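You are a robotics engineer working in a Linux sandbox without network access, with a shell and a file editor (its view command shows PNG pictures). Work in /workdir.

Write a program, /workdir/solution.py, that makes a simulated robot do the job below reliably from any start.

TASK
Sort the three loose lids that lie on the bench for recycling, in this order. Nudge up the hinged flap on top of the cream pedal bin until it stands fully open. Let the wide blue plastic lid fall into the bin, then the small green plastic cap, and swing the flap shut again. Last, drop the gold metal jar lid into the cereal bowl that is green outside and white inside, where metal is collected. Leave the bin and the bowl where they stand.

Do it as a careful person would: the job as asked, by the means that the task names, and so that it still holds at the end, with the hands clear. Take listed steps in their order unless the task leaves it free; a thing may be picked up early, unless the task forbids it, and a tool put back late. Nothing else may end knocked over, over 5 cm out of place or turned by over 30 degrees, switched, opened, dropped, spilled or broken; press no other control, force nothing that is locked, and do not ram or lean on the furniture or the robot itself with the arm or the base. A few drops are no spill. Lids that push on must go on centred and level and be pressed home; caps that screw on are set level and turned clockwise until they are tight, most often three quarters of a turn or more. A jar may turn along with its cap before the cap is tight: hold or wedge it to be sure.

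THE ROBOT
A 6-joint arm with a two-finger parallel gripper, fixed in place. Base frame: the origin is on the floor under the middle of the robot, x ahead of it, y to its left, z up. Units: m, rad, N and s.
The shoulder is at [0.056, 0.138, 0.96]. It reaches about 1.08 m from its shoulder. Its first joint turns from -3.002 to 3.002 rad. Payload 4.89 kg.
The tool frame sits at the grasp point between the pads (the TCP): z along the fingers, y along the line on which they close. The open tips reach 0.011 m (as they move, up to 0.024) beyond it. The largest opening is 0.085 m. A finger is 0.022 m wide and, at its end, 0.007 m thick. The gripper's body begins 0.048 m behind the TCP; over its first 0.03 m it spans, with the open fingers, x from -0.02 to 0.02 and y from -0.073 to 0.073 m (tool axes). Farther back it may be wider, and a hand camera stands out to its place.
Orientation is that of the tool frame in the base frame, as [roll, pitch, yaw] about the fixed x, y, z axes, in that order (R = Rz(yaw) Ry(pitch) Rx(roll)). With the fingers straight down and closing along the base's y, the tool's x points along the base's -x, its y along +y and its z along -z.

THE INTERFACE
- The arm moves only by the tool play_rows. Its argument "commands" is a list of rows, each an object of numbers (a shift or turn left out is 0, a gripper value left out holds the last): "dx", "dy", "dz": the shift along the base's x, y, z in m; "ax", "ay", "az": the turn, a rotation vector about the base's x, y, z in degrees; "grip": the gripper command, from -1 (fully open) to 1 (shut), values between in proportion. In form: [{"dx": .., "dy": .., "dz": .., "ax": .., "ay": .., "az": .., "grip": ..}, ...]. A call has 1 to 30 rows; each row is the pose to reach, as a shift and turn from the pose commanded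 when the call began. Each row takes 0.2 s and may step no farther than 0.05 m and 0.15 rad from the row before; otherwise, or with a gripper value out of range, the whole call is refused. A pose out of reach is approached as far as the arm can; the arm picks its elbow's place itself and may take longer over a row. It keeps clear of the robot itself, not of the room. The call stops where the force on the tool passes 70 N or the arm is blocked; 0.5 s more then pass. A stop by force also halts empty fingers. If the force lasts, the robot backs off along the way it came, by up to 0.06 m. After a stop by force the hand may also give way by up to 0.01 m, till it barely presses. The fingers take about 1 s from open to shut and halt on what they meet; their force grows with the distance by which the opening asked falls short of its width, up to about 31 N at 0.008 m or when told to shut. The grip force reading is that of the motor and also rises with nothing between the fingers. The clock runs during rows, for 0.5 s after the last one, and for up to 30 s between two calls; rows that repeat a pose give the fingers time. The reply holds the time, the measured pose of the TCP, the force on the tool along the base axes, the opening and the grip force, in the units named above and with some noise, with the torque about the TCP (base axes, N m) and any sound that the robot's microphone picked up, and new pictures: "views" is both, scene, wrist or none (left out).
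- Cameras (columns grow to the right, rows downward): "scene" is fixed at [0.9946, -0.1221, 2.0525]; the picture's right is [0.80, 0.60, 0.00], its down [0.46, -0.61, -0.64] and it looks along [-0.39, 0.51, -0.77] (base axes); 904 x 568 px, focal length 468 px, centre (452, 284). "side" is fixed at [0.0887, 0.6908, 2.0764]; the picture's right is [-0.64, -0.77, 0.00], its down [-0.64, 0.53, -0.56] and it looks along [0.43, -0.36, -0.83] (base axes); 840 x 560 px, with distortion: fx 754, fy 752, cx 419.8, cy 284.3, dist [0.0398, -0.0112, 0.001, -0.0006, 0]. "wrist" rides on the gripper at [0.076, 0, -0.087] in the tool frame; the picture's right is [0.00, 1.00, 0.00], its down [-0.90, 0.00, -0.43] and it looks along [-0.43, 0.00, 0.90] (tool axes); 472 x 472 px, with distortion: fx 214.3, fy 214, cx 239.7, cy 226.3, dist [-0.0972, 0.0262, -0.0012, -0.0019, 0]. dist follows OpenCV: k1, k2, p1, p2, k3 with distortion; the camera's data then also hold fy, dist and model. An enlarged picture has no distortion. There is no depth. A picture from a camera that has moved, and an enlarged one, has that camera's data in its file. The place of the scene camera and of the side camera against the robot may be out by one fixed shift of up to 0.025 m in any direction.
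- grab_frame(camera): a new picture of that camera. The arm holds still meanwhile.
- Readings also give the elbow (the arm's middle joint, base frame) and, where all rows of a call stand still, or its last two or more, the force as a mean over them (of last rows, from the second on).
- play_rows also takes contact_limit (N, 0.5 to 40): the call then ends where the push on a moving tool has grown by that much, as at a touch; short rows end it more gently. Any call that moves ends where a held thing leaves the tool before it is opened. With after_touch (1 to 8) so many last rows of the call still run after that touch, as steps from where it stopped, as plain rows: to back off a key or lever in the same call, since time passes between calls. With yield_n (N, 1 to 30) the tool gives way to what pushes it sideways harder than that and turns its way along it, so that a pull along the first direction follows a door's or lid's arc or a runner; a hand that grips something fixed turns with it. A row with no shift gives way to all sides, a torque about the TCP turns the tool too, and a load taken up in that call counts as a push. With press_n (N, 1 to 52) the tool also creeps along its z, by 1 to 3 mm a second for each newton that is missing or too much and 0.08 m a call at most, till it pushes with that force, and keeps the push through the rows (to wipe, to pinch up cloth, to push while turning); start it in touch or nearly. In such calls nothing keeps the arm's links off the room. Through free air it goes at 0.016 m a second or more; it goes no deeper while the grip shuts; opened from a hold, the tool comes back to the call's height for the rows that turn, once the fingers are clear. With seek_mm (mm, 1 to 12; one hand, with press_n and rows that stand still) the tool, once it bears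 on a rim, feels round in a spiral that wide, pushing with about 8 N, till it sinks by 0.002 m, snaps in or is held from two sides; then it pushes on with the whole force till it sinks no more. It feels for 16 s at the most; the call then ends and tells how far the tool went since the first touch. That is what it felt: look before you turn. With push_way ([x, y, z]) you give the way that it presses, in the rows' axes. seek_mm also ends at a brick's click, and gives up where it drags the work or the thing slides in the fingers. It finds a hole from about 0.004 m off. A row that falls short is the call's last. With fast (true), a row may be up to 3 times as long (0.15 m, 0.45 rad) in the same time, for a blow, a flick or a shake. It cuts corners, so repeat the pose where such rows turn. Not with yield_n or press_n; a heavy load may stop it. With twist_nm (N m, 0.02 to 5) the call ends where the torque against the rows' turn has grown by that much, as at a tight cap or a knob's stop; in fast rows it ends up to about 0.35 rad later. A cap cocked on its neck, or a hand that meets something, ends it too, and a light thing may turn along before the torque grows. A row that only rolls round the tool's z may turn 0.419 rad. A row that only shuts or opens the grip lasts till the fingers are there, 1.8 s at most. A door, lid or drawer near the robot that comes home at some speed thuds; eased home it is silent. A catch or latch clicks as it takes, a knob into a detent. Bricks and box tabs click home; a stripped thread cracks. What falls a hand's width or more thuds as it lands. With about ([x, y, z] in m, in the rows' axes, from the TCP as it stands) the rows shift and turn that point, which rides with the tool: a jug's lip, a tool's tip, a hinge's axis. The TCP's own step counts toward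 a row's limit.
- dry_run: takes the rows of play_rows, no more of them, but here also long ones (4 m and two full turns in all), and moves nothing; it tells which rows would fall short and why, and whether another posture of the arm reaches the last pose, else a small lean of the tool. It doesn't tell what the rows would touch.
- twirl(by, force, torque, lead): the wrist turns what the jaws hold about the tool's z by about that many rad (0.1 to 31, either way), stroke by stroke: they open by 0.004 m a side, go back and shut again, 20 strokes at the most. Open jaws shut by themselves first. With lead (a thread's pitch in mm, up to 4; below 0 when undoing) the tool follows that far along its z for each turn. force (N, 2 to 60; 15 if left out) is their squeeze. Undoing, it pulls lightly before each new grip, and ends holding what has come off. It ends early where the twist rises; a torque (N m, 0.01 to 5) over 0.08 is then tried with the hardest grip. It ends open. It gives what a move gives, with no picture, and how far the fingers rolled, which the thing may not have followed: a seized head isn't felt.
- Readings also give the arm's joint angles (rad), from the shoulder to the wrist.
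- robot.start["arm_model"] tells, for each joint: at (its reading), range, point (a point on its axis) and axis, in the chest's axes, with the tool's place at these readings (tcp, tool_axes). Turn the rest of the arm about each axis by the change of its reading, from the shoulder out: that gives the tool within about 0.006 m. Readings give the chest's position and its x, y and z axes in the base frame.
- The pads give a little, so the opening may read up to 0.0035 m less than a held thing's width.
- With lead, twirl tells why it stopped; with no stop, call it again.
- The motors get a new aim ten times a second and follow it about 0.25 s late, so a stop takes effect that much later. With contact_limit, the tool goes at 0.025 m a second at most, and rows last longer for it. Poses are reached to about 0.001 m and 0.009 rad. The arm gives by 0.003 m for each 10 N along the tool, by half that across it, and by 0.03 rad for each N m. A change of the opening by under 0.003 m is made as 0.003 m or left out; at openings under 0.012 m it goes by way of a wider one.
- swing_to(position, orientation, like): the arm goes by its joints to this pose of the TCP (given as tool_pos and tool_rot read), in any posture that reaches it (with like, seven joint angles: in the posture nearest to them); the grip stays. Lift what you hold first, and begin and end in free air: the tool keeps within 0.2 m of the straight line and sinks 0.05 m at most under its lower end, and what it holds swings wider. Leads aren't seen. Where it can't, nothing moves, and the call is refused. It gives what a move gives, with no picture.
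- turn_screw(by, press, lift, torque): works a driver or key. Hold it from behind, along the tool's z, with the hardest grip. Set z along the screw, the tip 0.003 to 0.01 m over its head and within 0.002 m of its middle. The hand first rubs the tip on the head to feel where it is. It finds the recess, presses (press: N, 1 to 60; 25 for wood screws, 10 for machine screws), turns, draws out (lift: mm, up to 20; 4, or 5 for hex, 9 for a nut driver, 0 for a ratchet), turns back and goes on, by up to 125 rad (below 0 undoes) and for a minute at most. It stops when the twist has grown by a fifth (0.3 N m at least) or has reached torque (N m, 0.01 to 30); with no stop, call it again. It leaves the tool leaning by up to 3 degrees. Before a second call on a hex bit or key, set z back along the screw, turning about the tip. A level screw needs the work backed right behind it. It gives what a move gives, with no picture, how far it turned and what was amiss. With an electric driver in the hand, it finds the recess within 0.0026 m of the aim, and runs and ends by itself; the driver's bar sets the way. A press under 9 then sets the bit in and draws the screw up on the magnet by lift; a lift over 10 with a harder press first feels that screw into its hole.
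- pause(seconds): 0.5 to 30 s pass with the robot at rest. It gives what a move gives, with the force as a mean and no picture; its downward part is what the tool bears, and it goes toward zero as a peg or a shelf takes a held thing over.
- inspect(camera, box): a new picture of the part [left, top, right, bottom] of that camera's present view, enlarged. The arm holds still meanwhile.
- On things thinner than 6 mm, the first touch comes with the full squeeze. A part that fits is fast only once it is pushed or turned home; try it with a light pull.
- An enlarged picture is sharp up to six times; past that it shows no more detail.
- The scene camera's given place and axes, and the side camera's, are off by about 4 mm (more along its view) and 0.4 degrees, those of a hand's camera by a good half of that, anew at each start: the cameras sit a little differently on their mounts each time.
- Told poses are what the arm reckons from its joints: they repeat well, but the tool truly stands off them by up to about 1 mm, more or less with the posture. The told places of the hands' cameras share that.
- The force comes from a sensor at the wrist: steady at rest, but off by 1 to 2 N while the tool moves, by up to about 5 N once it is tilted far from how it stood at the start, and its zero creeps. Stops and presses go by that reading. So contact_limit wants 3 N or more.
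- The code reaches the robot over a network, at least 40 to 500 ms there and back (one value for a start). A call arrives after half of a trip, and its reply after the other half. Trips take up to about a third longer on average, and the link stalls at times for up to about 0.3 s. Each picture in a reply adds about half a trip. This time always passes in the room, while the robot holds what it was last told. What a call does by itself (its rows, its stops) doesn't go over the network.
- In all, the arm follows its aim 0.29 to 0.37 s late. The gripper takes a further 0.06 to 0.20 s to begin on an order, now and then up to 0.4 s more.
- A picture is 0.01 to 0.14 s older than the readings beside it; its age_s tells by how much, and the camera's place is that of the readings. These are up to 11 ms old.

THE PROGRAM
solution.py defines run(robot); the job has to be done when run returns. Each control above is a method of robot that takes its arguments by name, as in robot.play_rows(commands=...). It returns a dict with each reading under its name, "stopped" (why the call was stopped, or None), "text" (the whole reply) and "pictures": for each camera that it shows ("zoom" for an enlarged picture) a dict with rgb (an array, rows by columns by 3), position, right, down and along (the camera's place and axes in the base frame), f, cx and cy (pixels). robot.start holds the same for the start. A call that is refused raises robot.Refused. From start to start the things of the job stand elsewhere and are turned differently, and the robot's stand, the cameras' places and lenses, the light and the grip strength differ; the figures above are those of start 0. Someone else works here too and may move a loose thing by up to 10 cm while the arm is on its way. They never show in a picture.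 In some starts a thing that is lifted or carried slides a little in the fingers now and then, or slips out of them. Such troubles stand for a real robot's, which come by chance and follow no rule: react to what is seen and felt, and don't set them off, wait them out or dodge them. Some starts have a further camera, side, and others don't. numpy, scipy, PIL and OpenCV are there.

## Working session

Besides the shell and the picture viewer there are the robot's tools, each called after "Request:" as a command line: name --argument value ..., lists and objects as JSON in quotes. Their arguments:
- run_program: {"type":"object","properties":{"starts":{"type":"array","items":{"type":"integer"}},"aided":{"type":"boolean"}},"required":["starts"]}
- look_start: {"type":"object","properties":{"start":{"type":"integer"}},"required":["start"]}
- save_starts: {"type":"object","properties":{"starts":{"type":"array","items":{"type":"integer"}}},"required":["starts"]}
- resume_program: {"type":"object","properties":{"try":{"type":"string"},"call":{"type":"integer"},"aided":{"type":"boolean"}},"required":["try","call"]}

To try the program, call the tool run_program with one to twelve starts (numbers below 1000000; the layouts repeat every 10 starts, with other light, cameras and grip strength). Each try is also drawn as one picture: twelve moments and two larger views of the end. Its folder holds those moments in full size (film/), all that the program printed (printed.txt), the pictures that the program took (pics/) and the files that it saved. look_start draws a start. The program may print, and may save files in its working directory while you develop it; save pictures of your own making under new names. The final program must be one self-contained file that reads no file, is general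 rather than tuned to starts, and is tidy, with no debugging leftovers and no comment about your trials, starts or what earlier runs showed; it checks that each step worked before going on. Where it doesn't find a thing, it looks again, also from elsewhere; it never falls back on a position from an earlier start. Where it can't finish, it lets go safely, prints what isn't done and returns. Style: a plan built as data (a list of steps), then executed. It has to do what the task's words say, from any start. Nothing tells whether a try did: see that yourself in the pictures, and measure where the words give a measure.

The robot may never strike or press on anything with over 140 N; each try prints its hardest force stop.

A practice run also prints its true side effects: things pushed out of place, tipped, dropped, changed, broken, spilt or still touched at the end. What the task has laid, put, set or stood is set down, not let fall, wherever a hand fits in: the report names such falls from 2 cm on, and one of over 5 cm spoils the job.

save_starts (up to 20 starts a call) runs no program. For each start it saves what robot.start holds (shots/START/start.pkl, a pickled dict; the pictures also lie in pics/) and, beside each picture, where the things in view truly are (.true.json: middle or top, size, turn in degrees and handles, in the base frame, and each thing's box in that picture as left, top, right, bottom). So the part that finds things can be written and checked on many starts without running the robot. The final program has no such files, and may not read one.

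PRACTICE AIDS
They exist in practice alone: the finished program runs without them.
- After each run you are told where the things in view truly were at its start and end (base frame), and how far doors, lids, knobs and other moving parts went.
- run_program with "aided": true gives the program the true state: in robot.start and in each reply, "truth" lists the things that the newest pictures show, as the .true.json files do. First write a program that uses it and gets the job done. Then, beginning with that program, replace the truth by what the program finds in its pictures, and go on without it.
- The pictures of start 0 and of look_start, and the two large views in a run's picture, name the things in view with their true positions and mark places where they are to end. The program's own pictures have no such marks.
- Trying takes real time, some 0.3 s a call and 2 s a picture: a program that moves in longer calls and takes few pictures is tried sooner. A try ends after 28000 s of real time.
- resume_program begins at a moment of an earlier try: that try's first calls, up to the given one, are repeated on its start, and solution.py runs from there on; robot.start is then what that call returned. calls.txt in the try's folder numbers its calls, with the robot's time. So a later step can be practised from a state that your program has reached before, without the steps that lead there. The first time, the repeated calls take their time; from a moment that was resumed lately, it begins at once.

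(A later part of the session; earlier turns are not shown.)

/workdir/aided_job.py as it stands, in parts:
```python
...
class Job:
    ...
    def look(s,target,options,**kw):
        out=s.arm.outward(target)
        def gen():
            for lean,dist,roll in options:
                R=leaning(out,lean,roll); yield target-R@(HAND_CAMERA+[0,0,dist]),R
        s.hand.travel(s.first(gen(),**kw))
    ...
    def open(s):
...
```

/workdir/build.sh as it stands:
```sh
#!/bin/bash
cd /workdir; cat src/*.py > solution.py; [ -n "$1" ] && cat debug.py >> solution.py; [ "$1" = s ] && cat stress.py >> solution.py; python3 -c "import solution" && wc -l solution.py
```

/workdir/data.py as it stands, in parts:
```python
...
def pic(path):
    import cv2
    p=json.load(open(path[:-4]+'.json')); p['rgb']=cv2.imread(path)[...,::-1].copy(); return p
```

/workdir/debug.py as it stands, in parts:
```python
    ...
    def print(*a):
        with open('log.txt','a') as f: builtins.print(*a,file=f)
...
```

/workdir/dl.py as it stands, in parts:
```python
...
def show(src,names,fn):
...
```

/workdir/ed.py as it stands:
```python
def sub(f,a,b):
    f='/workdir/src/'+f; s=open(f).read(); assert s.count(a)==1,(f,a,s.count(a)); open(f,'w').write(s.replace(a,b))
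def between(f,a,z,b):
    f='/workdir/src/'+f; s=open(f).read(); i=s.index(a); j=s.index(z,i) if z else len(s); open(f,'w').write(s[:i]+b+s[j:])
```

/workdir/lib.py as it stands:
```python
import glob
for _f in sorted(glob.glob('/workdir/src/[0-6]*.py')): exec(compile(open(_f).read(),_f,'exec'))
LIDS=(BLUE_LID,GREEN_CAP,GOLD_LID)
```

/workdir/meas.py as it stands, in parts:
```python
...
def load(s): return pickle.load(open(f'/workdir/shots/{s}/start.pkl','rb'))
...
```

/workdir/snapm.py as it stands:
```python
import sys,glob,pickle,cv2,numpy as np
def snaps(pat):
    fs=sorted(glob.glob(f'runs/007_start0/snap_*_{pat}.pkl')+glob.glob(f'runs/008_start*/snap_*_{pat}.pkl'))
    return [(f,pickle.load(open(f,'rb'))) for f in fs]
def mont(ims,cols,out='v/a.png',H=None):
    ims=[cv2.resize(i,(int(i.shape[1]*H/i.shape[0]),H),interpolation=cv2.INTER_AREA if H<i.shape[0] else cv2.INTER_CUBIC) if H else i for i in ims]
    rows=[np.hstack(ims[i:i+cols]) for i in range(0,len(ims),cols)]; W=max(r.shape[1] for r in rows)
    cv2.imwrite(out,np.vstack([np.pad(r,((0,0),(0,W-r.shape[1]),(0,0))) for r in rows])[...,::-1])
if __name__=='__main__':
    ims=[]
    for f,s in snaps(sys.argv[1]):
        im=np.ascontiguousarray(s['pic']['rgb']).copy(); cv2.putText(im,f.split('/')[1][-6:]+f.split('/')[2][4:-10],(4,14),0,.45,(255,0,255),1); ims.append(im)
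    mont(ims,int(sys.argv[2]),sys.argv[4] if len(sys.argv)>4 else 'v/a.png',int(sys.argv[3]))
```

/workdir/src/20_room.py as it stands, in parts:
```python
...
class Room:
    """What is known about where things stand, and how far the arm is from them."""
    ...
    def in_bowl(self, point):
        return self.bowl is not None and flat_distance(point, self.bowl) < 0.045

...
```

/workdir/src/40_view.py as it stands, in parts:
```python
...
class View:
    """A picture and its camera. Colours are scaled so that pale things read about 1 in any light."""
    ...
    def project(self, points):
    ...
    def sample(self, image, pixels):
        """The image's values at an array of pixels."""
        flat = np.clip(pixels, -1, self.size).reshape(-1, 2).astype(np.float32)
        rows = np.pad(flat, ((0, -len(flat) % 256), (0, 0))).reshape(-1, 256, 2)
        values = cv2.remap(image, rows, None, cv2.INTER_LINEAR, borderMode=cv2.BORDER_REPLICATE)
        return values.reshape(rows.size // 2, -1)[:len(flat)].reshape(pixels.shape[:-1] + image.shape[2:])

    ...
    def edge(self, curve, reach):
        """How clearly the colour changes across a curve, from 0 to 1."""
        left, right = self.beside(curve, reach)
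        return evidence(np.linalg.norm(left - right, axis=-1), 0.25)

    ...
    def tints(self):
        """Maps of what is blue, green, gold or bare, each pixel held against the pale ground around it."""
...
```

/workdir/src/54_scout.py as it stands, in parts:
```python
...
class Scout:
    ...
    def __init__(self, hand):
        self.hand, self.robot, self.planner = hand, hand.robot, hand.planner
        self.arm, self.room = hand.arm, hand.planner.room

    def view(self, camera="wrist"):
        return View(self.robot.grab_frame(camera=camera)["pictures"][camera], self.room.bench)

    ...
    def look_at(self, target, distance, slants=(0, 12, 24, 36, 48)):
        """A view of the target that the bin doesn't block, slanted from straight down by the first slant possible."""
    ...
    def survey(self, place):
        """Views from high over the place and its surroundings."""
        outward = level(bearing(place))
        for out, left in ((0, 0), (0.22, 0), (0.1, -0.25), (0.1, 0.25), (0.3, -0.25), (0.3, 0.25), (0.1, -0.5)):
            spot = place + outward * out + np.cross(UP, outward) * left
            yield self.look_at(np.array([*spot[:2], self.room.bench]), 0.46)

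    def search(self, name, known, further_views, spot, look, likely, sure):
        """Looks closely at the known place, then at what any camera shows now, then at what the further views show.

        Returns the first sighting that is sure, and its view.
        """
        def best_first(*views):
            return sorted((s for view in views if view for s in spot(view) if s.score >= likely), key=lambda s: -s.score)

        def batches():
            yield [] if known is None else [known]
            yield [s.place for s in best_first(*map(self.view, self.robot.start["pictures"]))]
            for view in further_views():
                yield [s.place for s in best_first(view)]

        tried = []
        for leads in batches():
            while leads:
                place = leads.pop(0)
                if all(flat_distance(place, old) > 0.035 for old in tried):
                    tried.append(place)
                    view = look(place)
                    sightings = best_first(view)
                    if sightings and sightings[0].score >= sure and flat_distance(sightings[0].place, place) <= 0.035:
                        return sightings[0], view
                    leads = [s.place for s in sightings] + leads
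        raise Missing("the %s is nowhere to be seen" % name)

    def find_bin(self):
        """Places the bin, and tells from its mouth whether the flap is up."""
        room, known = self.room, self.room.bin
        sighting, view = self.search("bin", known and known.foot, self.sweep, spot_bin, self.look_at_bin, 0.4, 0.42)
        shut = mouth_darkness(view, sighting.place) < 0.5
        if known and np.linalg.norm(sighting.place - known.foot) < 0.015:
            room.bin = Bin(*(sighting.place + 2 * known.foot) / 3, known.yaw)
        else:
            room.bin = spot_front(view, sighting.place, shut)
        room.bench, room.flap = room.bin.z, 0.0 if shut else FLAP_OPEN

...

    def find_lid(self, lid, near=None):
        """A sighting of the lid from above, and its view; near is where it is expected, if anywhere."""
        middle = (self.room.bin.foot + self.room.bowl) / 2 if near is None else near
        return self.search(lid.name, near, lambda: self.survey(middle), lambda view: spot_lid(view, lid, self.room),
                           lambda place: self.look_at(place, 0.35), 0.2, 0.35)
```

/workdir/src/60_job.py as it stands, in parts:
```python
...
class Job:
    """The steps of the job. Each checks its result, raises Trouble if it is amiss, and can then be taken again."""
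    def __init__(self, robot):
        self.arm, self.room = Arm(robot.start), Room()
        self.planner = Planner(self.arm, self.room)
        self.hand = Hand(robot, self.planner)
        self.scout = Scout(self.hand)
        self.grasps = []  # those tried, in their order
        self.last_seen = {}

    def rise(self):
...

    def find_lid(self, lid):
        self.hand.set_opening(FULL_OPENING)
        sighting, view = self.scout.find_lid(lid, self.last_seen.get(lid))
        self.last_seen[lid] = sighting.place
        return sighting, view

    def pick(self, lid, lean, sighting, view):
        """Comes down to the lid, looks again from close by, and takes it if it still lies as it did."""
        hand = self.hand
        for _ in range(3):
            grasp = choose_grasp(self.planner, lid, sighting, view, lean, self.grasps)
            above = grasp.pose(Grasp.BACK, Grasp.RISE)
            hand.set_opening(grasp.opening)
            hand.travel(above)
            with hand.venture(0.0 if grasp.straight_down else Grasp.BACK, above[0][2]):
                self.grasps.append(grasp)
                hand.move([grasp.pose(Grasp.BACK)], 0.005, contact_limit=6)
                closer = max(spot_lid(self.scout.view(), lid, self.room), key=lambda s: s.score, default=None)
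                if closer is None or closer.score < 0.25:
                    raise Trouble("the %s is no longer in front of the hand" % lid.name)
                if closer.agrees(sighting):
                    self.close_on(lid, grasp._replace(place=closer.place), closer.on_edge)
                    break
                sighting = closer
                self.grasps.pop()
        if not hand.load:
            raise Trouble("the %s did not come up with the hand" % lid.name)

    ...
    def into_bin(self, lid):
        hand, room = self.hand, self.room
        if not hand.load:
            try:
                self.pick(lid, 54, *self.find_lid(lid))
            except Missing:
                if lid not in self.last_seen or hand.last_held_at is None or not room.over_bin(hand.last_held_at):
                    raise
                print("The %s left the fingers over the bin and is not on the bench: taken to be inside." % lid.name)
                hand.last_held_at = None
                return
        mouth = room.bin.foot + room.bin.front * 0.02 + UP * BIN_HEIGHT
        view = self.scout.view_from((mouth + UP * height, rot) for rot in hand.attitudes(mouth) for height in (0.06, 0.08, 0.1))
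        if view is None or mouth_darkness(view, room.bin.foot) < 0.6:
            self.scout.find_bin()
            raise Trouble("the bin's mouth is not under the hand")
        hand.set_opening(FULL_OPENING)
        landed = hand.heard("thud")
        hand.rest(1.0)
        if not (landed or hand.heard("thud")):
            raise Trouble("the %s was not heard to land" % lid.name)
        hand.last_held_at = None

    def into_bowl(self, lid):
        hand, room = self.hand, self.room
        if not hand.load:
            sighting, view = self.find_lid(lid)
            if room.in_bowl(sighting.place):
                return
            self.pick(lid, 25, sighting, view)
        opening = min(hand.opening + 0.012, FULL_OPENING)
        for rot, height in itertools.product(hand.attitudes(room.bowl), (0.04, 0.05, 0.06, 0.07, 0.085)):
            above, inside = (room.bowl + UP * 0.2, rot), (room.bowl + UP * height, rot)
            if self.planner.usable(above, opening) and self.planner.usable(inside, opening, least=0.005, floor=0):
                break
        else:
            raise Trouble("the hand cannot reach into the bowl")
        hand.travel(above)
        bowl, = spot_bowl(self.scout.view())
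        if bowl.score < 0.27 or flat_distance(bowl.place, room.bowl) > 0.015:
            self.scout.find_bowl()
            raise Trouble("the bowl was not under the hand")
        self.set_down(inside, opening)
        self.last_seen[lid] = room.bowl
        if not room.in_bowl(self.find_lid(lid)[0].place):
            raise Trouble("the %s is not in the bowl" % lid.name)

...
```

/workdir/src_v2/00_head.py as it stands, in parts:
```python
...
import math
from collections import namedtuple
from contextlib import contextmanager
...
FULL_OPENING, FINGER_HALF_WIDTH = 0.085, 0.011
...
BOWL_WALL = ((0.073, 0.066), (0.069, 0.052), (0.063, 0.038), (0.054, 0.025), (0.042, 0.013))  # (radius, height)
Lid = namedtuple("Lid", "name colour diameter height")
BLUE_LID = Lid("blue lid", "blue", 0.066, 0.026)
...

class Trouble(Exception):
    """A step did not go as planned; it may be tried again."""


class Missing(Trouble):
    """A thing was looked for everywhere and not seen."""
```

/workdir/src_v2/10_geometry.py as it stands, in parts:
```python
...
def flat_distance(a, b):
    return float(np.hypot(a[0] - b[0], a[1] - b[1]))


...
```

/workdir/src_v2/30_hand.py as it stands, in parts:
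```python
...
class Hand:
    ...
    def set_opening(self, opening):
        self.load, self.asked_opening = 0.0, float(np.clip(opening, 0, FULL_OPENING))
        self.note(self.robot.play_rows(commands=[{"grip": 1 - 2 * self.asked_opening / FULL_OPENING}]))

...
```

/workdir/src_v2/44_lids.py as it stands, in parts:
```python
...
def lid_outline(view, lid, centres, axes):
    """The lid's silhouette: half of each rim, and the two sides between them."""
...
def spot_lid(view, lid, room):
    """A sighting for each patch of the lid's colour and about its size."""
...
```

```bash
cd /workdir; for s in 41 45 47; do echo == $s; sed -n '/spot_open_tab/,$p' runs/016_start$s/log.txt | cut -c1-150; done; grep -h -A1 choose_grasp runs/016*/log.txt | grep choose | awk '{print $5,$7}' | sort | uniq -c; grep -h mouth runs/016*/log.txt | sort | uniq -c
```

```text
== 41
      spot_open_tab 93.1 0.41
      spot_lid [0.273, -0.622, 0.914] 0.58 [0.295, -0.861, 0.914] 0.24 [0.331, -0.817, 0.934] 0.17E-127 eye[-0.06, -0.62, 2.01]
      spot_lid  eye[0.4, -0.22, 1.58]
      spot_lid [0.284, -0.617, 0.914] 0.59 eye[-0.29, -1.18, 1.95]
      spot_lid [0.268, -0.625, 0.914] 0.52 [0.296, -0.836, 0.934] 0.36E-75 eye[0.28, -0.62, 1.26]
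      choose_grasp [0.268, -0.625, 0.914] w0.066 cl168 tilt36
      spot_lid [0.27, -0.623, 0.914] 0.59 eye[0.27, -0.63, 1.1]
 101.1 [0.2712, -0.6178, 0.915] F [-0.4, 0.0, 1.4] w 0.0851 stopped in row 14: the force on the tool changed by as much  []
 103.8 grip [0.271, -0.618, 0.924] 0.0651
      mouth 0.92
 117.6 [0.6372, -0.2572, 1.3455] F [-1.5, -0.1, 0.9] w 0.0851  ['heard: thud']
      spot_lid [0.387, -0.451, 0.91] 0.66 eye[-0.06, -0.62, 2.01]
      spot_lid  eye[0.64, -0.27, 1.46]
      spot_lid [0.399, -0.445, 0.91] 0.68 eye[-0.29, -1.18, 1.95]
      spot_lid [0.381, -0.456, 0.91] 0.58 eye[0.4, -0.45, 1.26]
      choose_grasp [0.381, -0.456, 0.91] w0.037 cl192 tilt36
      spot_lid [0.384, -0.451, 0.91] 0.63 eye[0.38, -0.46, 1.1]
 151.9 [0.382, -0.4425, 0.9221] F [-1.1, 0.5, 1.2] w 0.0572 stopped in row 10: the force on the tool changed by as much  []
 154.6 grip [0.382, -0.443, 0.928] 0.0363
      mouth 1.00
 168.8 [0.6371, -0.2579, 1.3243] F [-1.8, 0.3, 0.8] w 0.0847  ['heard: thud']
      spot_bin [0.622, -0.272, 0.901] 0.66 [0.844, -0.927, 0.67] 0.25 eye[0.38, -0.14, 1.47]
      mouth 1.00
      choose_fork [1.0, 0.0, 0.0, 0.0, 0.0, -24.0]
      spot_open_tab 92.8 0.39
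      spot_shut_tab [0.002, 0.002, -0.001] 0.47
      spot_lid [0.345, -0.551, 0.907] 0.50 eye[-0.06, -0.62, 2.01]
      spot_lid  eye[0.65, 0.01, 1.26]
      spot_lid [0.357, -0.544, 0.907] 0.54 eye[-0.29, -1.18, 1.95]
      spot_lid [0.341, -0.554, 0.907] 0.44 eye[0.36, -0.55, 1.26]
      choose_grasp [0.341, -0.554, 0.907] w0.061 cl12 tilt-18
      spot_lid [0.338, -0.555, 0.907] 0.47 eye[0.32, -0.45, 1.04]
 234.2 [0.3379, -0.5514, 0.9149] F [-0.9, 1.3, 0.3] w 0.0812 stopped in row 10: the force on the tool changed by as much  []
 236.9 grip [0.338, -0.551, 0.924] 0.0605
 240.3 [0.3378, -0.5508, 1.1276] F [-0.6, 0.7, -0.2] w 0.0473 stopped in row 15: the held thing left the tool; the command ['heard: thud']
Trying to drop the gold lid into the bowl: the gold lid did not come up with the hand.
      spot_lid [0.372, -0.539, 0.907] 0.43 eye[0.34, -0.56, 1.26]
      choose_grasp [0.372, -0.539, 0.907] w0.061 cl12 tilt-18
      spot_lid [0.37, -0.537, 0.907] 0.49 eye[0.35, -0.44, 1.04]
 266.4 [0.3696, -0.5338, 0.9149] F [-0.3, 1.7, 0.6] w 0.0812 stopped in row 9: the force on the tool changed by as much a []
 269.2 grip [0.37, -0.534, 0.924] 0.0605
      spot_bowl [0.608, -0.583, 0.9] 0.50 eye[0.56, -0.5, 1.16]
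      spot_lid [0.607, -0.581, 0.915] 0.53 eye[0.61, -0.58, 1.25]
All steps are done.
== 45
      spot_open_tab 93.7 0.37
      spot_lid [0.872, 0.153, 0.917] 0.61 [1.097, 0.196, 0.937] 0.35E-43 eye[0.26, 0.99, 2.01]
      spot_lid [1.1, 0.189, 0.917] 0.35 eye[0.34, 0.31, 1.58]
      spot_lid [0.874, 0.168, 0.917] 0.59 [1.114, 0.19, 0.917] 0.25 eye[0.67, -0.25, 2.01]
      spot_lid [0.867, 0.165, 0.917] 0.52 [1.079, 0.198, 0.937] 0.29E10 eye[0.87, 0.15, 1.27]
      choose_grasp [0.867, 0.165, 0.917] w0.066 cl252 tilt36
      spot_lid [0.872, 0.163, 0.917] 0.59 eye[0.87, 0.16, 1.11]
 105.1 [0.8662, 0.1653, 0.9149] F [-0.6, 3.3, -1.1] w 0.0851 stopped in row 16: the force on the tool changed by as much  []
 107.5 grip [0.866, 0.165, 0.923] 0.0644
      mouth 0.92
 122.1 [0.3853, 0.5435, 1.328] F [-1.2, 0.4, -0.7] w 0.0851  ['heard: thud']
      spot_lid [0.701, 0.267, 0.913] 0.74 eye[0.26, 0.99, 2.01]
      spot_lid  eye[0.39, 0.55, 1.44]
      spot_lid [0.701, 0.282, 0.913] 0.66 eye[0.67, -0.25, 2.01]
      spot_lid [0.697, 0.273, 0.913] 0.56 eye[0.7, 0.27, 1.26]
      choose_grasp [0.697, 0.273, 0.913] w0.037 cl264 tilt36
      spot_lid [0.699, 0.276, 0.913] 0.63 eye[0.7, 0.27, 1.11]
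 155.5 [0.6895, 0.2765, 0.9218] F [-0.8, 2.9, -0.3] w 0.0573 stopped in row 12: the force on the tool changed by as much  []
 158.1 grip [0.69, 0.276, 0.927] 0.0363
 164.4 [0.7144, 0.2591, 1.2721] F [-0.6, 2.6, -1.8] w 0.0232 stopped in row 5: the held thing left the tool; the commande ['heard: thud']
Trying to let the green cap fall into the bin: it slipped out of the fingers.
      spot_lid [0.73, 0.219, 0.913] 0.61 eye[0.7, 0.27, 1.26]
      spot_lid [0.729, 0.223, 0.913] 0.65 eye[0.73, 0.22, 1.26]
      choose_grasp [0.729, 0.223, 0.913] w0.037 cl300 tilt36
      spot_lid [0.731, 0.222, 0.913] 0.68 eye[0.73, 0.22, 1.11]
 197.5 [0.7233, 0.2179, 0.9218] F [-1.3, -0.2, -0.2] w 0.0573 stopped in row 12: the force on the tool changed by as much  []
 200.1 grip [0.723, 0.218, 0.928] 0.0363
      mouth 0.75
 214.9 [0.386, 0.5433, 1.3071] F [-1.1, -3.3, 0.4] w 0.0851  ['heard: thud']
      spot_bin [0.403, 0.525, 0.905] 0.63 [1.159, 0.336, 0.779] 0.24 eye[0.22, 0.32, 1.47]
      mouth 1.00
      choose_fork [1.0, 0.0, 0.0, 0.0, 0.0, -24.0]
      spot_open_tab 93.4 0.41
      spot_shut_tab [-0.003, 0.003, -0.003] 0.46
      spot_lid [0.801, 0.224, 0.909] 0.51 [0.687, 0.581, 0.909] 0.21 [0.207, 0.322, 0.933] 0.20E-51 eye[0.26, 0.99, 2.01]
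      spot_lid  eye[0.12, 0.57, 1.26]
      spot_lid [0.801, 0.241, 0.909] 0.52 eye[0.67, -0.25, 2.01]
      spot_lid [0.797, 0.238, 0.909] 0.41 [0.559, 0.237, 0.933] 0.16E44 eye[0.8, 0.24, 1.26]
      choose_grasp [0.797, 0.238, 0.909] w0.061 cl96 tilt-18
      spot_lid [0.794, 0.234, 0.909] 0.56 eye[0.7, 0.23, 1.04]
 282.2 [0.7908, 0.2332, 0.9145] F [-0.7, 1.1, 1.0] w 0.0817 stopped in row 12: the force on the tool changed by as much  []
 284.7 grip [0.791, 0.233, 0.924] 0.0605
      spot_bowl [0.807, 0.444, 0.902] 0.47 eye[0.72, 0.41, 1.17]
      spot_lid [0.811, 0.447, 0.917] 0.52 [1.048, 0.154, 0.933] 0.17E28 eye[0.74, 0.42, 1.25]
All steps are done.
== 47
      spot_open_tab 93.9 0.42
      spot_lid [0.838, 0.138, 0.915] 0.62 eye[0.46, -0.49, 2.26]
      spot_lid [1.06, 0.151, 0.915] 0.44 eye[0.51, 0.27, 1.67]
      spot_lid [0.83, 0.128, 0.915] 0.55 [1.015, 0.168, 0.935] 0.20E-5 eye[0.94, -0.1, 2.06]
      spot_lid [0.834, 0.128, 0.915] 0.55 [1.044, 0.156, 0.935] 0.31E15 eye[0.84, 0.14, 1.27]
      choose_grasp [0.834, 0.128, 0.915] w0.066 cl252 tilt36
      spot_lid [0.835, 0.128, 0.915] 0.59 eye[0.84, 0.13, 1.11]
 109.7 [0.8303, 0.1297, 0.9149] F [1.6, -0.6, 0.6] w 0.0852 stopped in row 15: the force on the tool changed by as much  []
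 112.3 grip [0.83, 0.13, 0.924] 0.0641
 118.9 [0.8174, 0.1469, 1.2653] F [1.5, -0.7, -0.7] w 0.0523 stopped in row 5: the held thing left the tool; the commande ['heard: thud']
Trying to let the blue lid fall into the bin: it slipped out of the fingers.
      spot_lid [0.688, 0.122, 0.915] 0.38 [0.688, 0.122, 0.915] 0.38 [1.044, 0.157, 0.935] 0.30E11 eye[0.83, 0.13, 1.27]
      spot_lid [0.689, 0.123, 0.915] 0.64 eye[0.69, 0.12, 1.27]
      choose_grasp [0.689, 0.123, 0.915] w0.066 cl300 tilt54
      spot_lid [0.686, 0.122, 0.915] 0.48 eye[0.66, 0.11, 1.1]
 157.5 [0.6799, 0.1187, 0.9152] F [2.9, -1.2, -0.5] w 0.0852 stopped in row 14: the force on the tool changed by as much  []
 160.2 grip [0.68, 0.119, 0.922] 0.0655
      mouth 0.92
 173.5 [0.4657, 0.4968, 1.3273] F [1.8, -1.8, -1.8] w 0.0852  ['heard: thud']
      spot_lid [0.666, 0.254, 0.911] 0.71 eye[0.46, -0.49, 2.26]
      spot_lid  eye[0.46, 0.47, 1.44]
      spot_lid [0.658, 0.243, 0.911] 0.66 eye[0.94, -0.1, 2.06]
      spot_lid [0.665, 0.242, 0.911] 0.60 eye[0.67, 0.25, 1.26]
      choose_grasp [0.665, 0.242, 0.911] w0.037 cl300 tilt36
      spot_lid [0.664, 0.242, 0.911] 0.64 eye[0.67, 0.24, 1.11]
 206.5 [0.6554, 0.2383, 0.922] F [1.9, -0.8, 0.0] w 0.0571 stopped in row 11: the force on the tool changed by as much  []
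 209.2 grip [0.656, 0.238, 0.928] 0.0365
      mouth 1.00
 222.2 [0.4658, 0.496, 1.3067] F [1.6, -1.4, -1.0] w 0.0847  ['heard: thud']
      spot_bin [0.482, 0.483, 0.898] 0.67 [0.652, 0.278, 0.752] 0.22 eye[0.27, 0.3, 1.47]
      mouth 1.00
      choose_fork [1.0, 0.0, 30.0, 0.0, 0.0, 0.0]
      spot_open_tab 93.9 0.50
      spot_shut_tab [-0.001, 0.001, -0.001] 0.49
      spot_lid [0.768, 0.212, 0.907] 0.58 eye[0.46, -0.49, 2.26]
      spot_lid  eye[0.19, 0.51, 1.25]
      spot_lid [0.758, 0.202, 0.907] 0.48 eye[0.94, -0.1, 2.06]
      spot_lid [0.764, 0.2, 0.907] 0.47 [0.833, -0.178, 0.93] 0.18E32 eye[0.77, 0.21, 1.26]
      choose_grasp [0.764, 0.2, 0.907] w0.061 cl96 tilt-18
      spot_lid [0.765, 0.199, 0.907] 0.56 [1.122, 0.332, 0.907] 0.15 eye[0.66, 0.19, 1.04]
 288.1 [0.7615, 0.1983, 0.9153] F [1.6, 0.1, 1.2] w 0.0811 stopped in row 10: the force on the tool changed by as much  []
 290.7 grip [0.761, 0.198, 0.924] 0.0605
      spot_bowl [0.906, 0.361, 0.9] 0.54 eye[0.8, 0.33, 1.15]
      spot_lid [0.909, 0.362, 0.915] 0.53 [1.235, 0.005, 0.93] 0.16E4 eye[0.84, 0.34, 1.25]
All steps are done.
      8 w0.037 tilt36
      3 w0.037 tilt54
     11 w0.061 tilt-18
     10 w0.066 tilt36
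      1 w0.066 tilt54
     20       mouth 0.00
      1       mouth 0.75
      8       mouth 0.92
     21       mouth 1.00
```

```bash
cd /workdir; grep -h -A3 'TRUE' runs/01[34]_start*/log.txt | grep -E 'TRUE.*, (8[0-9]|9[0-9])\.?[0-9]*\)' | head; echo; grep -hE 'spot_lid \[[^]]*\] 0\.[0-9]+E' runs/01[1-6]_start*/log.txt | cut -c1-140 | head -40
python3 - <<'E'
import re,glob,numpy as np
sc={}
for f in sorted(glob.glob('/workdir/runs/01[1256]_start*/log.txt')):
    L=open(f).read().split('\n')
    for i,l in enumerate(L):
        if 'choose_grasp' in l:
            w=re.search(r'w(0\.\d+)',l).group(1)
            m=re.search(r'\] (0\.\d+)',L[i-1]); m2=re.search(r'\] (0\.\d+)',L[i+1])
            if m and m2: sc.setdefault(w,[]).append((float(m.group(1)),float(m2.group(1))))
for w,v in sc.items(): v=np.array(v); print(w,len(v),np.sort(v[:,0])[:6],np.median(v[:,0]),np.sort(v[:,1])[:6])
E
```

```text
  TRUE green cap ([1.145, -0.963, 0.018], 90)
  TRUE green cap ([0.839, -0.21, 0.918], 90)
  TRUE blue lid ([-1.21, -1.256, 0.033], 90)

      spot_lid [0.684, 0.551, 0.919] 0.34E5 eye[0.7, 0.28, 1.26]
      spot_lid [0.684, 0.55, 0.919] 0.33E5 eye[0.7, 0.27, 1.26]
      spot_lid [0.684, 0.55, 0.919] 0.33E6 eye[0.7, 0.28, 1.26]
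      spot_lid [0.684, 0.55, 0.919] 0.33E5 eye[0.7, 0.28, 1.26]
      spot_lid [0.685, 0.55, 0.919] 0.33E5 eye[0.7, 0.28, 1.26]
      spot_lid [1.078, 0.192, 0.935] 0.33E8 eye[0.87, 0.16, 1.27]
      spot_lid [1.067, 0.196, 0.935] 0.25E36 eye[0.94, 0.18, 1.26]
      spot_lid [1.049, 0.199, 0.935] 0.17E-9 eye[1.03, -0.01, 2.05]
      spot_lid [1.08, 0.19, 0.935] 0.32E6 eye[0.77, 0.16, 1.35]
      spot_lid [1.074, 0.19, 0.935] 0.27E9 eye[0.9, 0.19, 1.32]
      spot_lid [1.107, 0.161, 0.935] 0.18E-59 eye[0.83, -0.03, 1.32]
      spot_lid [1.088, 0.197, 0.935] 0.37E-21 eye[0.74, 0.37, 1.32]
      spot_lid [1.086, 0.201, 0.935] 0.37E-34 eye[0.86, 0.39, 1.28]
      spot_lid [1.078, 0.191, 0.935] 0.32E8 eye[0.87, 0.16, 1.27]
      spot_lid [1.071, 0.193, 0.935] 0.23E18 eye[0.94, 0.18, 1.26]
      spot_lid [1.05, 0.2, 0.935] 0.17E-13 [0.424, -0.068, 0.935] 0.15E81 eye[1.03, -0.01, 2.05]
      spot_lid [1.08, 0.19, 0.935] 0.32E5 eye[0.77, 0.16, 1.35]
      spot_lid [1.074, 0.189, 0.935] 0.28E7 eye[0.9, 0.19, 1.32]
      spot_lid [1.108, 0.161, 0.935] 0.18E-57 eye[0.83, -0.03, 1.32]
      spot_lid [1.088, 0.199, 0.935] 0.37E-31 eye[0.74, 0.37, 1.32]
      spot_lid [1.086, 0.201, 0.935] 0.36E-33 eye[0.86, 0.39, 1.28]
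      spot_lid [0.906, -0.628, 0.936] 0.27E-35 eye[0.73, -0.5, 1.27]
      spot_lid [0.69, -0.14, 0.936] 0.28E-39 [0.03, -0.446, 0.916] 0.17 eye[1.15, 0.41, 1.97]
      spot_lid [0.841, -0.207, 0.921] 0.47E-73 eye[0.85, -0.27, 1.26]
      spot_lid [0.841, -0.208, 0.921] 0.52E-74 eye[0.84, -0.21, 1.27]
      spot_lid [0.836, -0.209, 0.921] 0.58E-76 eye[0.73, -0.24, 1.07]
      spot_lid [0.918, -0.631, 0.936] 0.30E89 [0.021, -0.682, 0.916] 0.18 eye[1.15, 0.41, 1.97]
      spot_lid [0.904, -0.631, 0.936] 0.28E-30 eye[0.77, -0.49, 1.22]
      spot_lid [0.898, -0.653, 0.936] 0.29E16 [0.683, -0.189, 0.936] 0.24E-34 [0.914, -0.583, 0.936] 0.20E-69 eye[0.19, -0.89, 2.29]
      spot_lid [0.896, -0.656, 0.936] 0.20E22 eye[0.66, -0.14, 1.36]
      spot_lid [0.907, -0.632, 0.936] 0.35E-42 eye[0.7, -0.41, 1.36]
      spot_lid [0.909, -0.627, 0.936] 0.31E-56 eye[0.75, -0.34, 1.32]
      spot_lid [0.911, -0.621, 0.936] 0.21E-61 eye[0.82, 0.06, 1.32]
      spot_lid [0.917, -0.631, 0.936] 0.30E90 [0.021, -0.683, 0.916] 0.17 eye[1.15, 0.41, 1.97]
      spot_lid [0.903, -0.627, 0.936] 0.28E-22 eye[0.77, -0.49, 1.22]
      spot_lid [0.898, -0.652, 0.936] 0.29E14 [0.687, -0.187, 0.936] 0.25E-37 [0.91, -0.581, 0.936] 0.19E-76 eye[0.19, -0.89, 2.29]
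      spot_lid [0.907, -0.632, 0.936] 0.35E-43 eye[0.7, -0.41, 1.36]
      spot_lid [0.911, -0.623, 0.936] 0.21E90 eye[0.82, 0.06, 1.32]
      spot_lid [0.717, 0.233, 0.934] 0.24E-131 eye[0.73, 0.34, 1.35]
      spot_lid [0.716, 0.234, 0.934] 0.25E44 eye[0.73, 0.34, 1.35]
0.066 23 [0.49 0.51 0.52 0.52 0.52 0.53] 0.54 [0.48 0.53 0.54 0.54 0.54 0.56]
0.037 23 [0.55 0.55 0.56 0.56 0.58 0.58] 0.59 [0.59 0.6  0.6  0.61 0.61 0.61]
0.061 21 [0.38 0.4  0.41 0.43 0.44 0.44] 0.45 [0.44 0.47 0.49 0.49 0.5  0.5 ]
```

```bash
cd /workdir; cat > tm.py <<'E'
from data import *
from lib import *
import lib
MUG={0:(1.054,.163),7:(1.054,.163),1:(.304,-.841),2:(1.089,.198),5:(1.089,.198),8:(1.089,.198),3:(.91,-.48),4:(1.089,.127),6:(.91,-.63),9:(1.018,.198)}
rows=[]
f0=lib.fit_lid
for d in sorted(glob.glob('runs/01[3-6]_start*')):
    n=int(d.split('start')[1])%10; mug=np.array([*MUG[n],.95]); room=Room(); room.bench=.9
    for f in sorted(glob.glob(d+'/pics/*_wrist.png')):
        j=json.load(open(f[:-4]+'.json'))
        if np.linalg.norm(np.array(j['position'])-mug)>.48: continue
        v=View(pic(f),.9); got=[]
        def fl(*a):
            s=f0(*a); got.append(s); return s
        lib.fit_lid=fl; spot_lid(v,BLUE_LID,room)
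        g=[s for s in got if flat_distance(s.place,mug)<.07]
        if g: rows.append((np.linalg.norm(v.eye-mug),max([s.score for s in g if not s.on_edge],default=0),max([s.score for s in g if s.on_edge],default=0),f))
print(len(rows))
for k in (1,2):
    for r in sorted(rows,key=lambda r:-r[k])[:7]: print('%.2f flat %.2f edge %.2f %s'%r)
    print()
E
time python3 tm.py
```

```text
137
0.45 flat 0.38 edge 0.36 runs/013_start3/pics/252_wrist.png
0.41 flat 0.37 edge 0.32 runs/013_start3/pics/320_wrist.png
0.41 flat 0.36 edge 0.33 runs/013_start3/pics/331_wrist.png
0.44 flat 0.36 edge 0.36 runs/013_start2/pics/173_wrist.png
0.41 flat 0.36 edge 0.32 runs/013_start3/pics/304_wrist.png
0.41 flat 0.36 edge 0.32 runs/013_start3/pics/274_wrist.png
0.44 flat 0.36 edge 0.35 runs/013_start2/pics/197_wrist.png

0.44 flat 0.36 edge 0.36 runs/013_start2/pics/173_wrist.png
0.45 flat 0.38 edge 0.36 runs/013_start3/pics/252_wrist.png
0.39 flat 0.33 edge 0.36 runs/016_start41/pics/055_wrist.png
0.44 flat 0.36 edge 0.35 runs/013_start2/pics/197_wrist.png
0.45 flat 0.35 edge 0.35 runs/013_start3/pics/214_wrist.png
0.41 flat 0.35 edge 0.35 runs/016_start47/pics/183_wrist.png
0.38 flat 0.33 edge 0.35 runs/016_start44/pics/065_wrist.png

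real	0m14.712s
user	0m13.646s
sys	0m0.922s
```

```bash
cd /workdir; cat > tm2.py <<'E'
from data import *
from lib import *
from snapm import mont
import lib
ims=[]
for f,lid in [('013_start3/pics/252','blue'),('013_start3/pics/320','blue'),('013_start2/pics/173','blue'),('016_start41/pics/055','blue'),('016_start47/pics/183','blue'),('015_start32/pics/134','gold')]:
    p=pic('runs/'+f+'_wrist.png'); v=View(p,.9); room=Room(); room.bench=.9; lid=[l for l in LIDS if l.colour==lid][0]
    for s in sorted(spot_lid(v,lid,room),key=lambda s:-s.score)[:2]:
        if s.score<.2: continue
        o=lid_outline(v,lid,s.place,s.axis); px=v.project(o); m=v.project(s.place[None])
        sh=lambda t,k:v.sample(v.tints[t],m+(px-m)*k).mean()
        reach=max(1.2,.002*v.focal[0]/np.linalg.norm(s.place-v.eye))
        print(f,s.place.round(2),'%.2f'%s.score,s.on_edge,'edge %.2f in %.2f %.2f out %.2f bare %.2f %.2f %.2f'%(v.edge(o,reach),sh(lid.colour,.5),sh(lid.colour,.85),sh(lid.colour,1.3),sh('bare',1.3),sh('bare',1.5),sh('bare',1.8)))
        im=p['rgb'].copy(); im[v.tints['bare']<.5]=im[v.tints['bare']<.5]//4*3+np.array([50,0,0],np.uint8); c=m[0].astype(int); im=np.pad(im,((50,50),(50,50),(0,0)))[c[1]:c[1]+100,c[0]:c[0]+100]; im=cv2.resize(im,None,fx=3,fy=3)
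        cv2.polylines(im,[((px-c+50+.5)*3).astype(np.int32)],True,(0,255,0)); ims.append(im)
mont(ims,4)
E
python3 tm2.py
```

```text
013_start3/pics/252 [ 0.76 -0.14  0.91] 0.46 False edge 0.50 in 1.00 0.70 out 0.00 bare 1.00 1.00 1.00
013_start3/pics/252 [ 0.92 -0.5   0.91] 0.38 False edge 0.47 in 1.00 1.00 out 0.08 bare 0.73 0.79 0.73
013_start3/pics/320 [ 0.92 -0.5   0.91] 0.37 False edge 0.44 in 1.00 0.92 out 0.04 bare 0.71 0.80 0.81
013_start2/pics/173 [1.09 0.2  0.93] 0.36 True edge 0.46 in 1.00 0.85 out 0.00 bare 0.78 0.85 0.85
016_start41/pics/055 [ 0.27 -0.62  0.91] 0.53 False edge 0.53 in 1.00 1.00 out 0.00 bare 1.00 1.00 1.00
016_start41/pics/055 [ 0.3  -0.84  0.93] 0.36 True edge 0.49 in 1.00 0.86 out 0.04 bare 0.75 0.77 0.85
016_start47/pics/183 [1.07 0.15 0.91] 0.35 False edge 0.45 in 1.00 0.95 out 0.08 bare 0.72 0.74 0.79
015_start32/pics/134 [0.8  0.24 0.91] 0.38 False edge 0.38 in 1.00 0.99 out 0.00 bare 1.00 1.00 1.00
```

View /workdir/v/a.png

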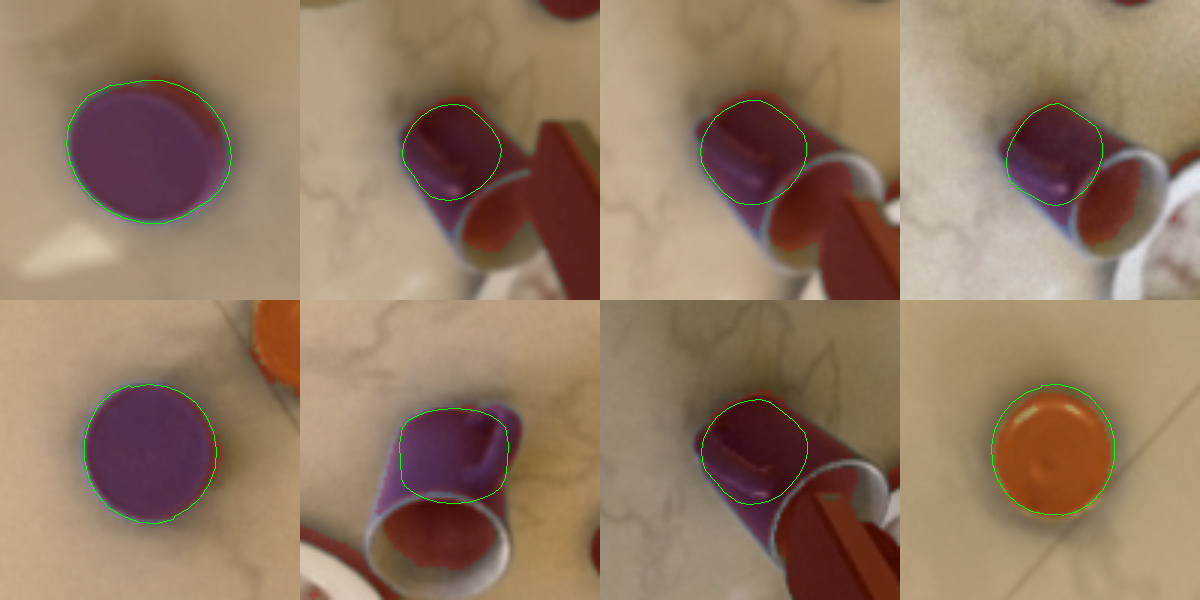

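```bash
cd /workdir; python3 - <<'E'
from ed import *
between('00_head.py','Lid = namedtuple','\n\nclass Trouble','''Lid = namedtuple("Lid", "name colour diameter height sure_score")
BLUE_LID = Lid("blue lid", "blue", 0.066, 0.026, 0.42)
GREEN_CAP = Lid("green cap", "green", 0.037, 0.018, 0.42)
GOLD_LID = Lid("gold lid", "gold", 0.061, 0.014, 0.33)
''')
sub('54_scout.py','''        self.arm, self.room = hand.arm, hand.planner.room
''','''        self.arm, self.room = hand.arm, hand.planner.room
        self.last_seen = {}
        self.look_alikes = defaultdict(list)  # places of what resembled a lid while the lid lay elsewhere
''')
sub('00_head.py','from collections import namedtuple','from collections import defaultdict, namedtuple')
between('54_scout.py','    def search(self','    def find_bin(self):','''    def search(self, name, known, further_views, spot, look, likely, sure):
        """Looks closely at the known place, then at what any camera shows now, then at what the further views show.

        Returns the first sighting that is sure, or else the best that is more than likely, and its view.
        """
        def best_first(*views):
            sightings = (s for view in views if view for s in spot(view) if s.score >= likely)
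            return sorted(sightings, key=lambda s: -s.score)

        def batches():
            yield [] if known is None else [known]
            yield [s.place for s in best_first(*map(self.view, self.robot.start["pictures"]))]
            for view in further_views():
                yield [s.place for s in best_first(view)]

        tried, best, best_score = [], None, (2 * likely + sure) / 3
        for leads in batches():
            while leads:
                place = leads.pop(0)
                if all(flat_distance(place, old) > 0.035 for old in tried):
                    tried.append(place)
                    view = look(place)
                    sightings = best_first(view)
                    for sighting in sightings:
                        if sighting.score > best_score and flat_distance(sighting.place, place) <= 0.035:
                            best, best_score = (sighting, view), sighting.score
                    if best_score >= sure:
                        return best
                    leads = [s.place for s in sightings] + leads
        if best is None:
            raise Missing("the %s is nowhere to be seen" % name)
        return best

''')
between('54_scout.py','    def find_lid(self',None,'''    def sightings(self, lid, view):
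        """What may be the lid in the view; where a look-alike stands, only what surely is."""
        return [s for s in spot_lid(view, lid, self.room) if s.score >= lid.sure_score
                or all(flat_distance(s.place, other) > 0.05 for other in self.look_alikes[lid])]

    def find_lid(self, lid):
        """A sighting of the lid from above, and its view."""
        near, seen = self.last_seen.get(lid), []
        middle = (self.room.bin.foot + self.room.bowl) / 2 if near is None else near

        def spot(view):
            sightings = self.sightings(lid, view)
            seen.extend(s.place for s in sightings)
            return sightings

        self.hand.set_opening(FULL_OPENING)
        sighting, view = self.search(lid.name, near, lambda: self.survey(middle), spot,
                                     lambda place: self.look_at(place, 0.35), 0.2, lid.sure_score)
        self.last_seen[lid] = sighting.place
        if sighting.score >= lid.sure_score:
            self.look_alikes[lid] += [place for place in seen if flat_distance(place, sighting.place) > 0.08]
        return sighting, view


''')
between('60_job.py','    def find_lid(self, lid):','    def pick(','')
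sub('60_job.py','        self.last_seen = {}\n','')
sub('60_job.py','max(spot_lid(self.scout.view(), lid, self.room), key','max(self.scout.sightings(lid, self.scout.view()), key')
sub('60_job.py','self.pick(lid, 54, *self.find_lid(lid))','self.pick(lid, 54, *self.scout.find_lid(lid))')
sub('60_job.py','if lid not in self.last_seen or hand.last_held_at is None or','if hand.last_held_at is None or')
sub('60_job.py','sighting, view = self.find_lid(lid)','sighting, view = self.scout.find_lid(lid)')
sub('60_job.py','self.last_seen[lid] = room.bowl\n        if not room.in_bowl(self.find_lid(lid)[0].place)','self.scout.last_seen[lid] = room.bowl\n        if not room.in_bowl(self.scout.find_lid(lid)[0].place)')
E
cat > stress.py <<'E'


_run=run
TRIES=16
def run(robot):
    import builtins
    rng=np.random.default_rng(int(abs(robot.start['tool_pos'][1])*1e4)+int(robot.start['pictures']['scene']['rgb'][::7,::7].sum())%9973)
    S=dict(job=None,k=None,lid=None,n={},truth={},res=[],pending=None)
    i0=Job.__init__
    def init(s,r): i0(s,r); S['job']=s
    Job.__init__=init
    c0=Job.close_on
    def close_on(s,lid,*a):
        c0(s,lid,*a); S['lid']=lid; n=S['n'][lid]=S['n'].get(lid,0)+1
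        if S['pending']: S['res'][-1]+=' ok'; S['pending']=None
        S['k']=int(rng.integers(8,32 if lid is GOLD_LID else 52)) if n<=SLIPS else None
    Job.close_on=close_on
    class R:
        start=robot.start; Refused=robot.Refused
        def pause(s,**k): return robot.pause(**k)
        def grab_frame(s,camera):
            rep=robot.grab_frame(camera=camera)
            for t in rep['truth']:
                if t['name']=='lid' and S['pending'] and abs(S['pending'].diameter-max(t['size']))<.002 and '->' not in S['res'][-1]:
                    S['res'][-1]+=' -> %s t%s'%(np.round(t['centre'],2).tolist(),t.get('tilt')); LOG('  TRUE',S['res'][-1])
            return rep
        def play_rows(s,commands,**k):
            h=S['job'].hand
            if h.load and S['k'] is not None and 'dx' in commands[0]:
                if S['k']>=len(commands): S['k']-=len(commands)
                else:
                    n=S['k']; S['k']=None; commands=[dict(c) for c in commands[:n+3]]
                    commands[n]['grip']=1-2*min(h.opening+.02,.085)/.085
                    rep=robot.play_rows(commands=commands,**k); rep['stopped']='the held thing left the tool'
                    S['pending']=S['lid']; S['res'].append('%s from %s'%(S['lid'].colour,np.round(h.pos+[commands[n][a] for a in('dx','dy','dz')],2).tolist())); LOG('SLIP',S['res'][-1])
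                    return rep
            return robot.play_rows(commands=commands,**k)
    def quiet(*a):
        LOG(*a)
        if not a[0].startswith('Trying'): builtins.print(*a)
        if 'taken to be inside' in a[0]: S['res'][-1]+=' inside'; S['pending']=None
        if 'nowhere' in a[0]:
            S['miss']=S.get('miss',0)+1
            if S['miss']>1: raise KeyboardInterrupt
    globals()['print']=quiet
    try: _run(R())
    except KeyboardInterrupt: pass
    for r in S['res']: LOG('RESULT',r)
    builtins.print(sum(' ok' in r for r in S['res']),'ok;',[r for r in S['res'] if ' ok' not in r])
SLIPS=3
E
./build.sh s
```

```text
1303 solution.py
```

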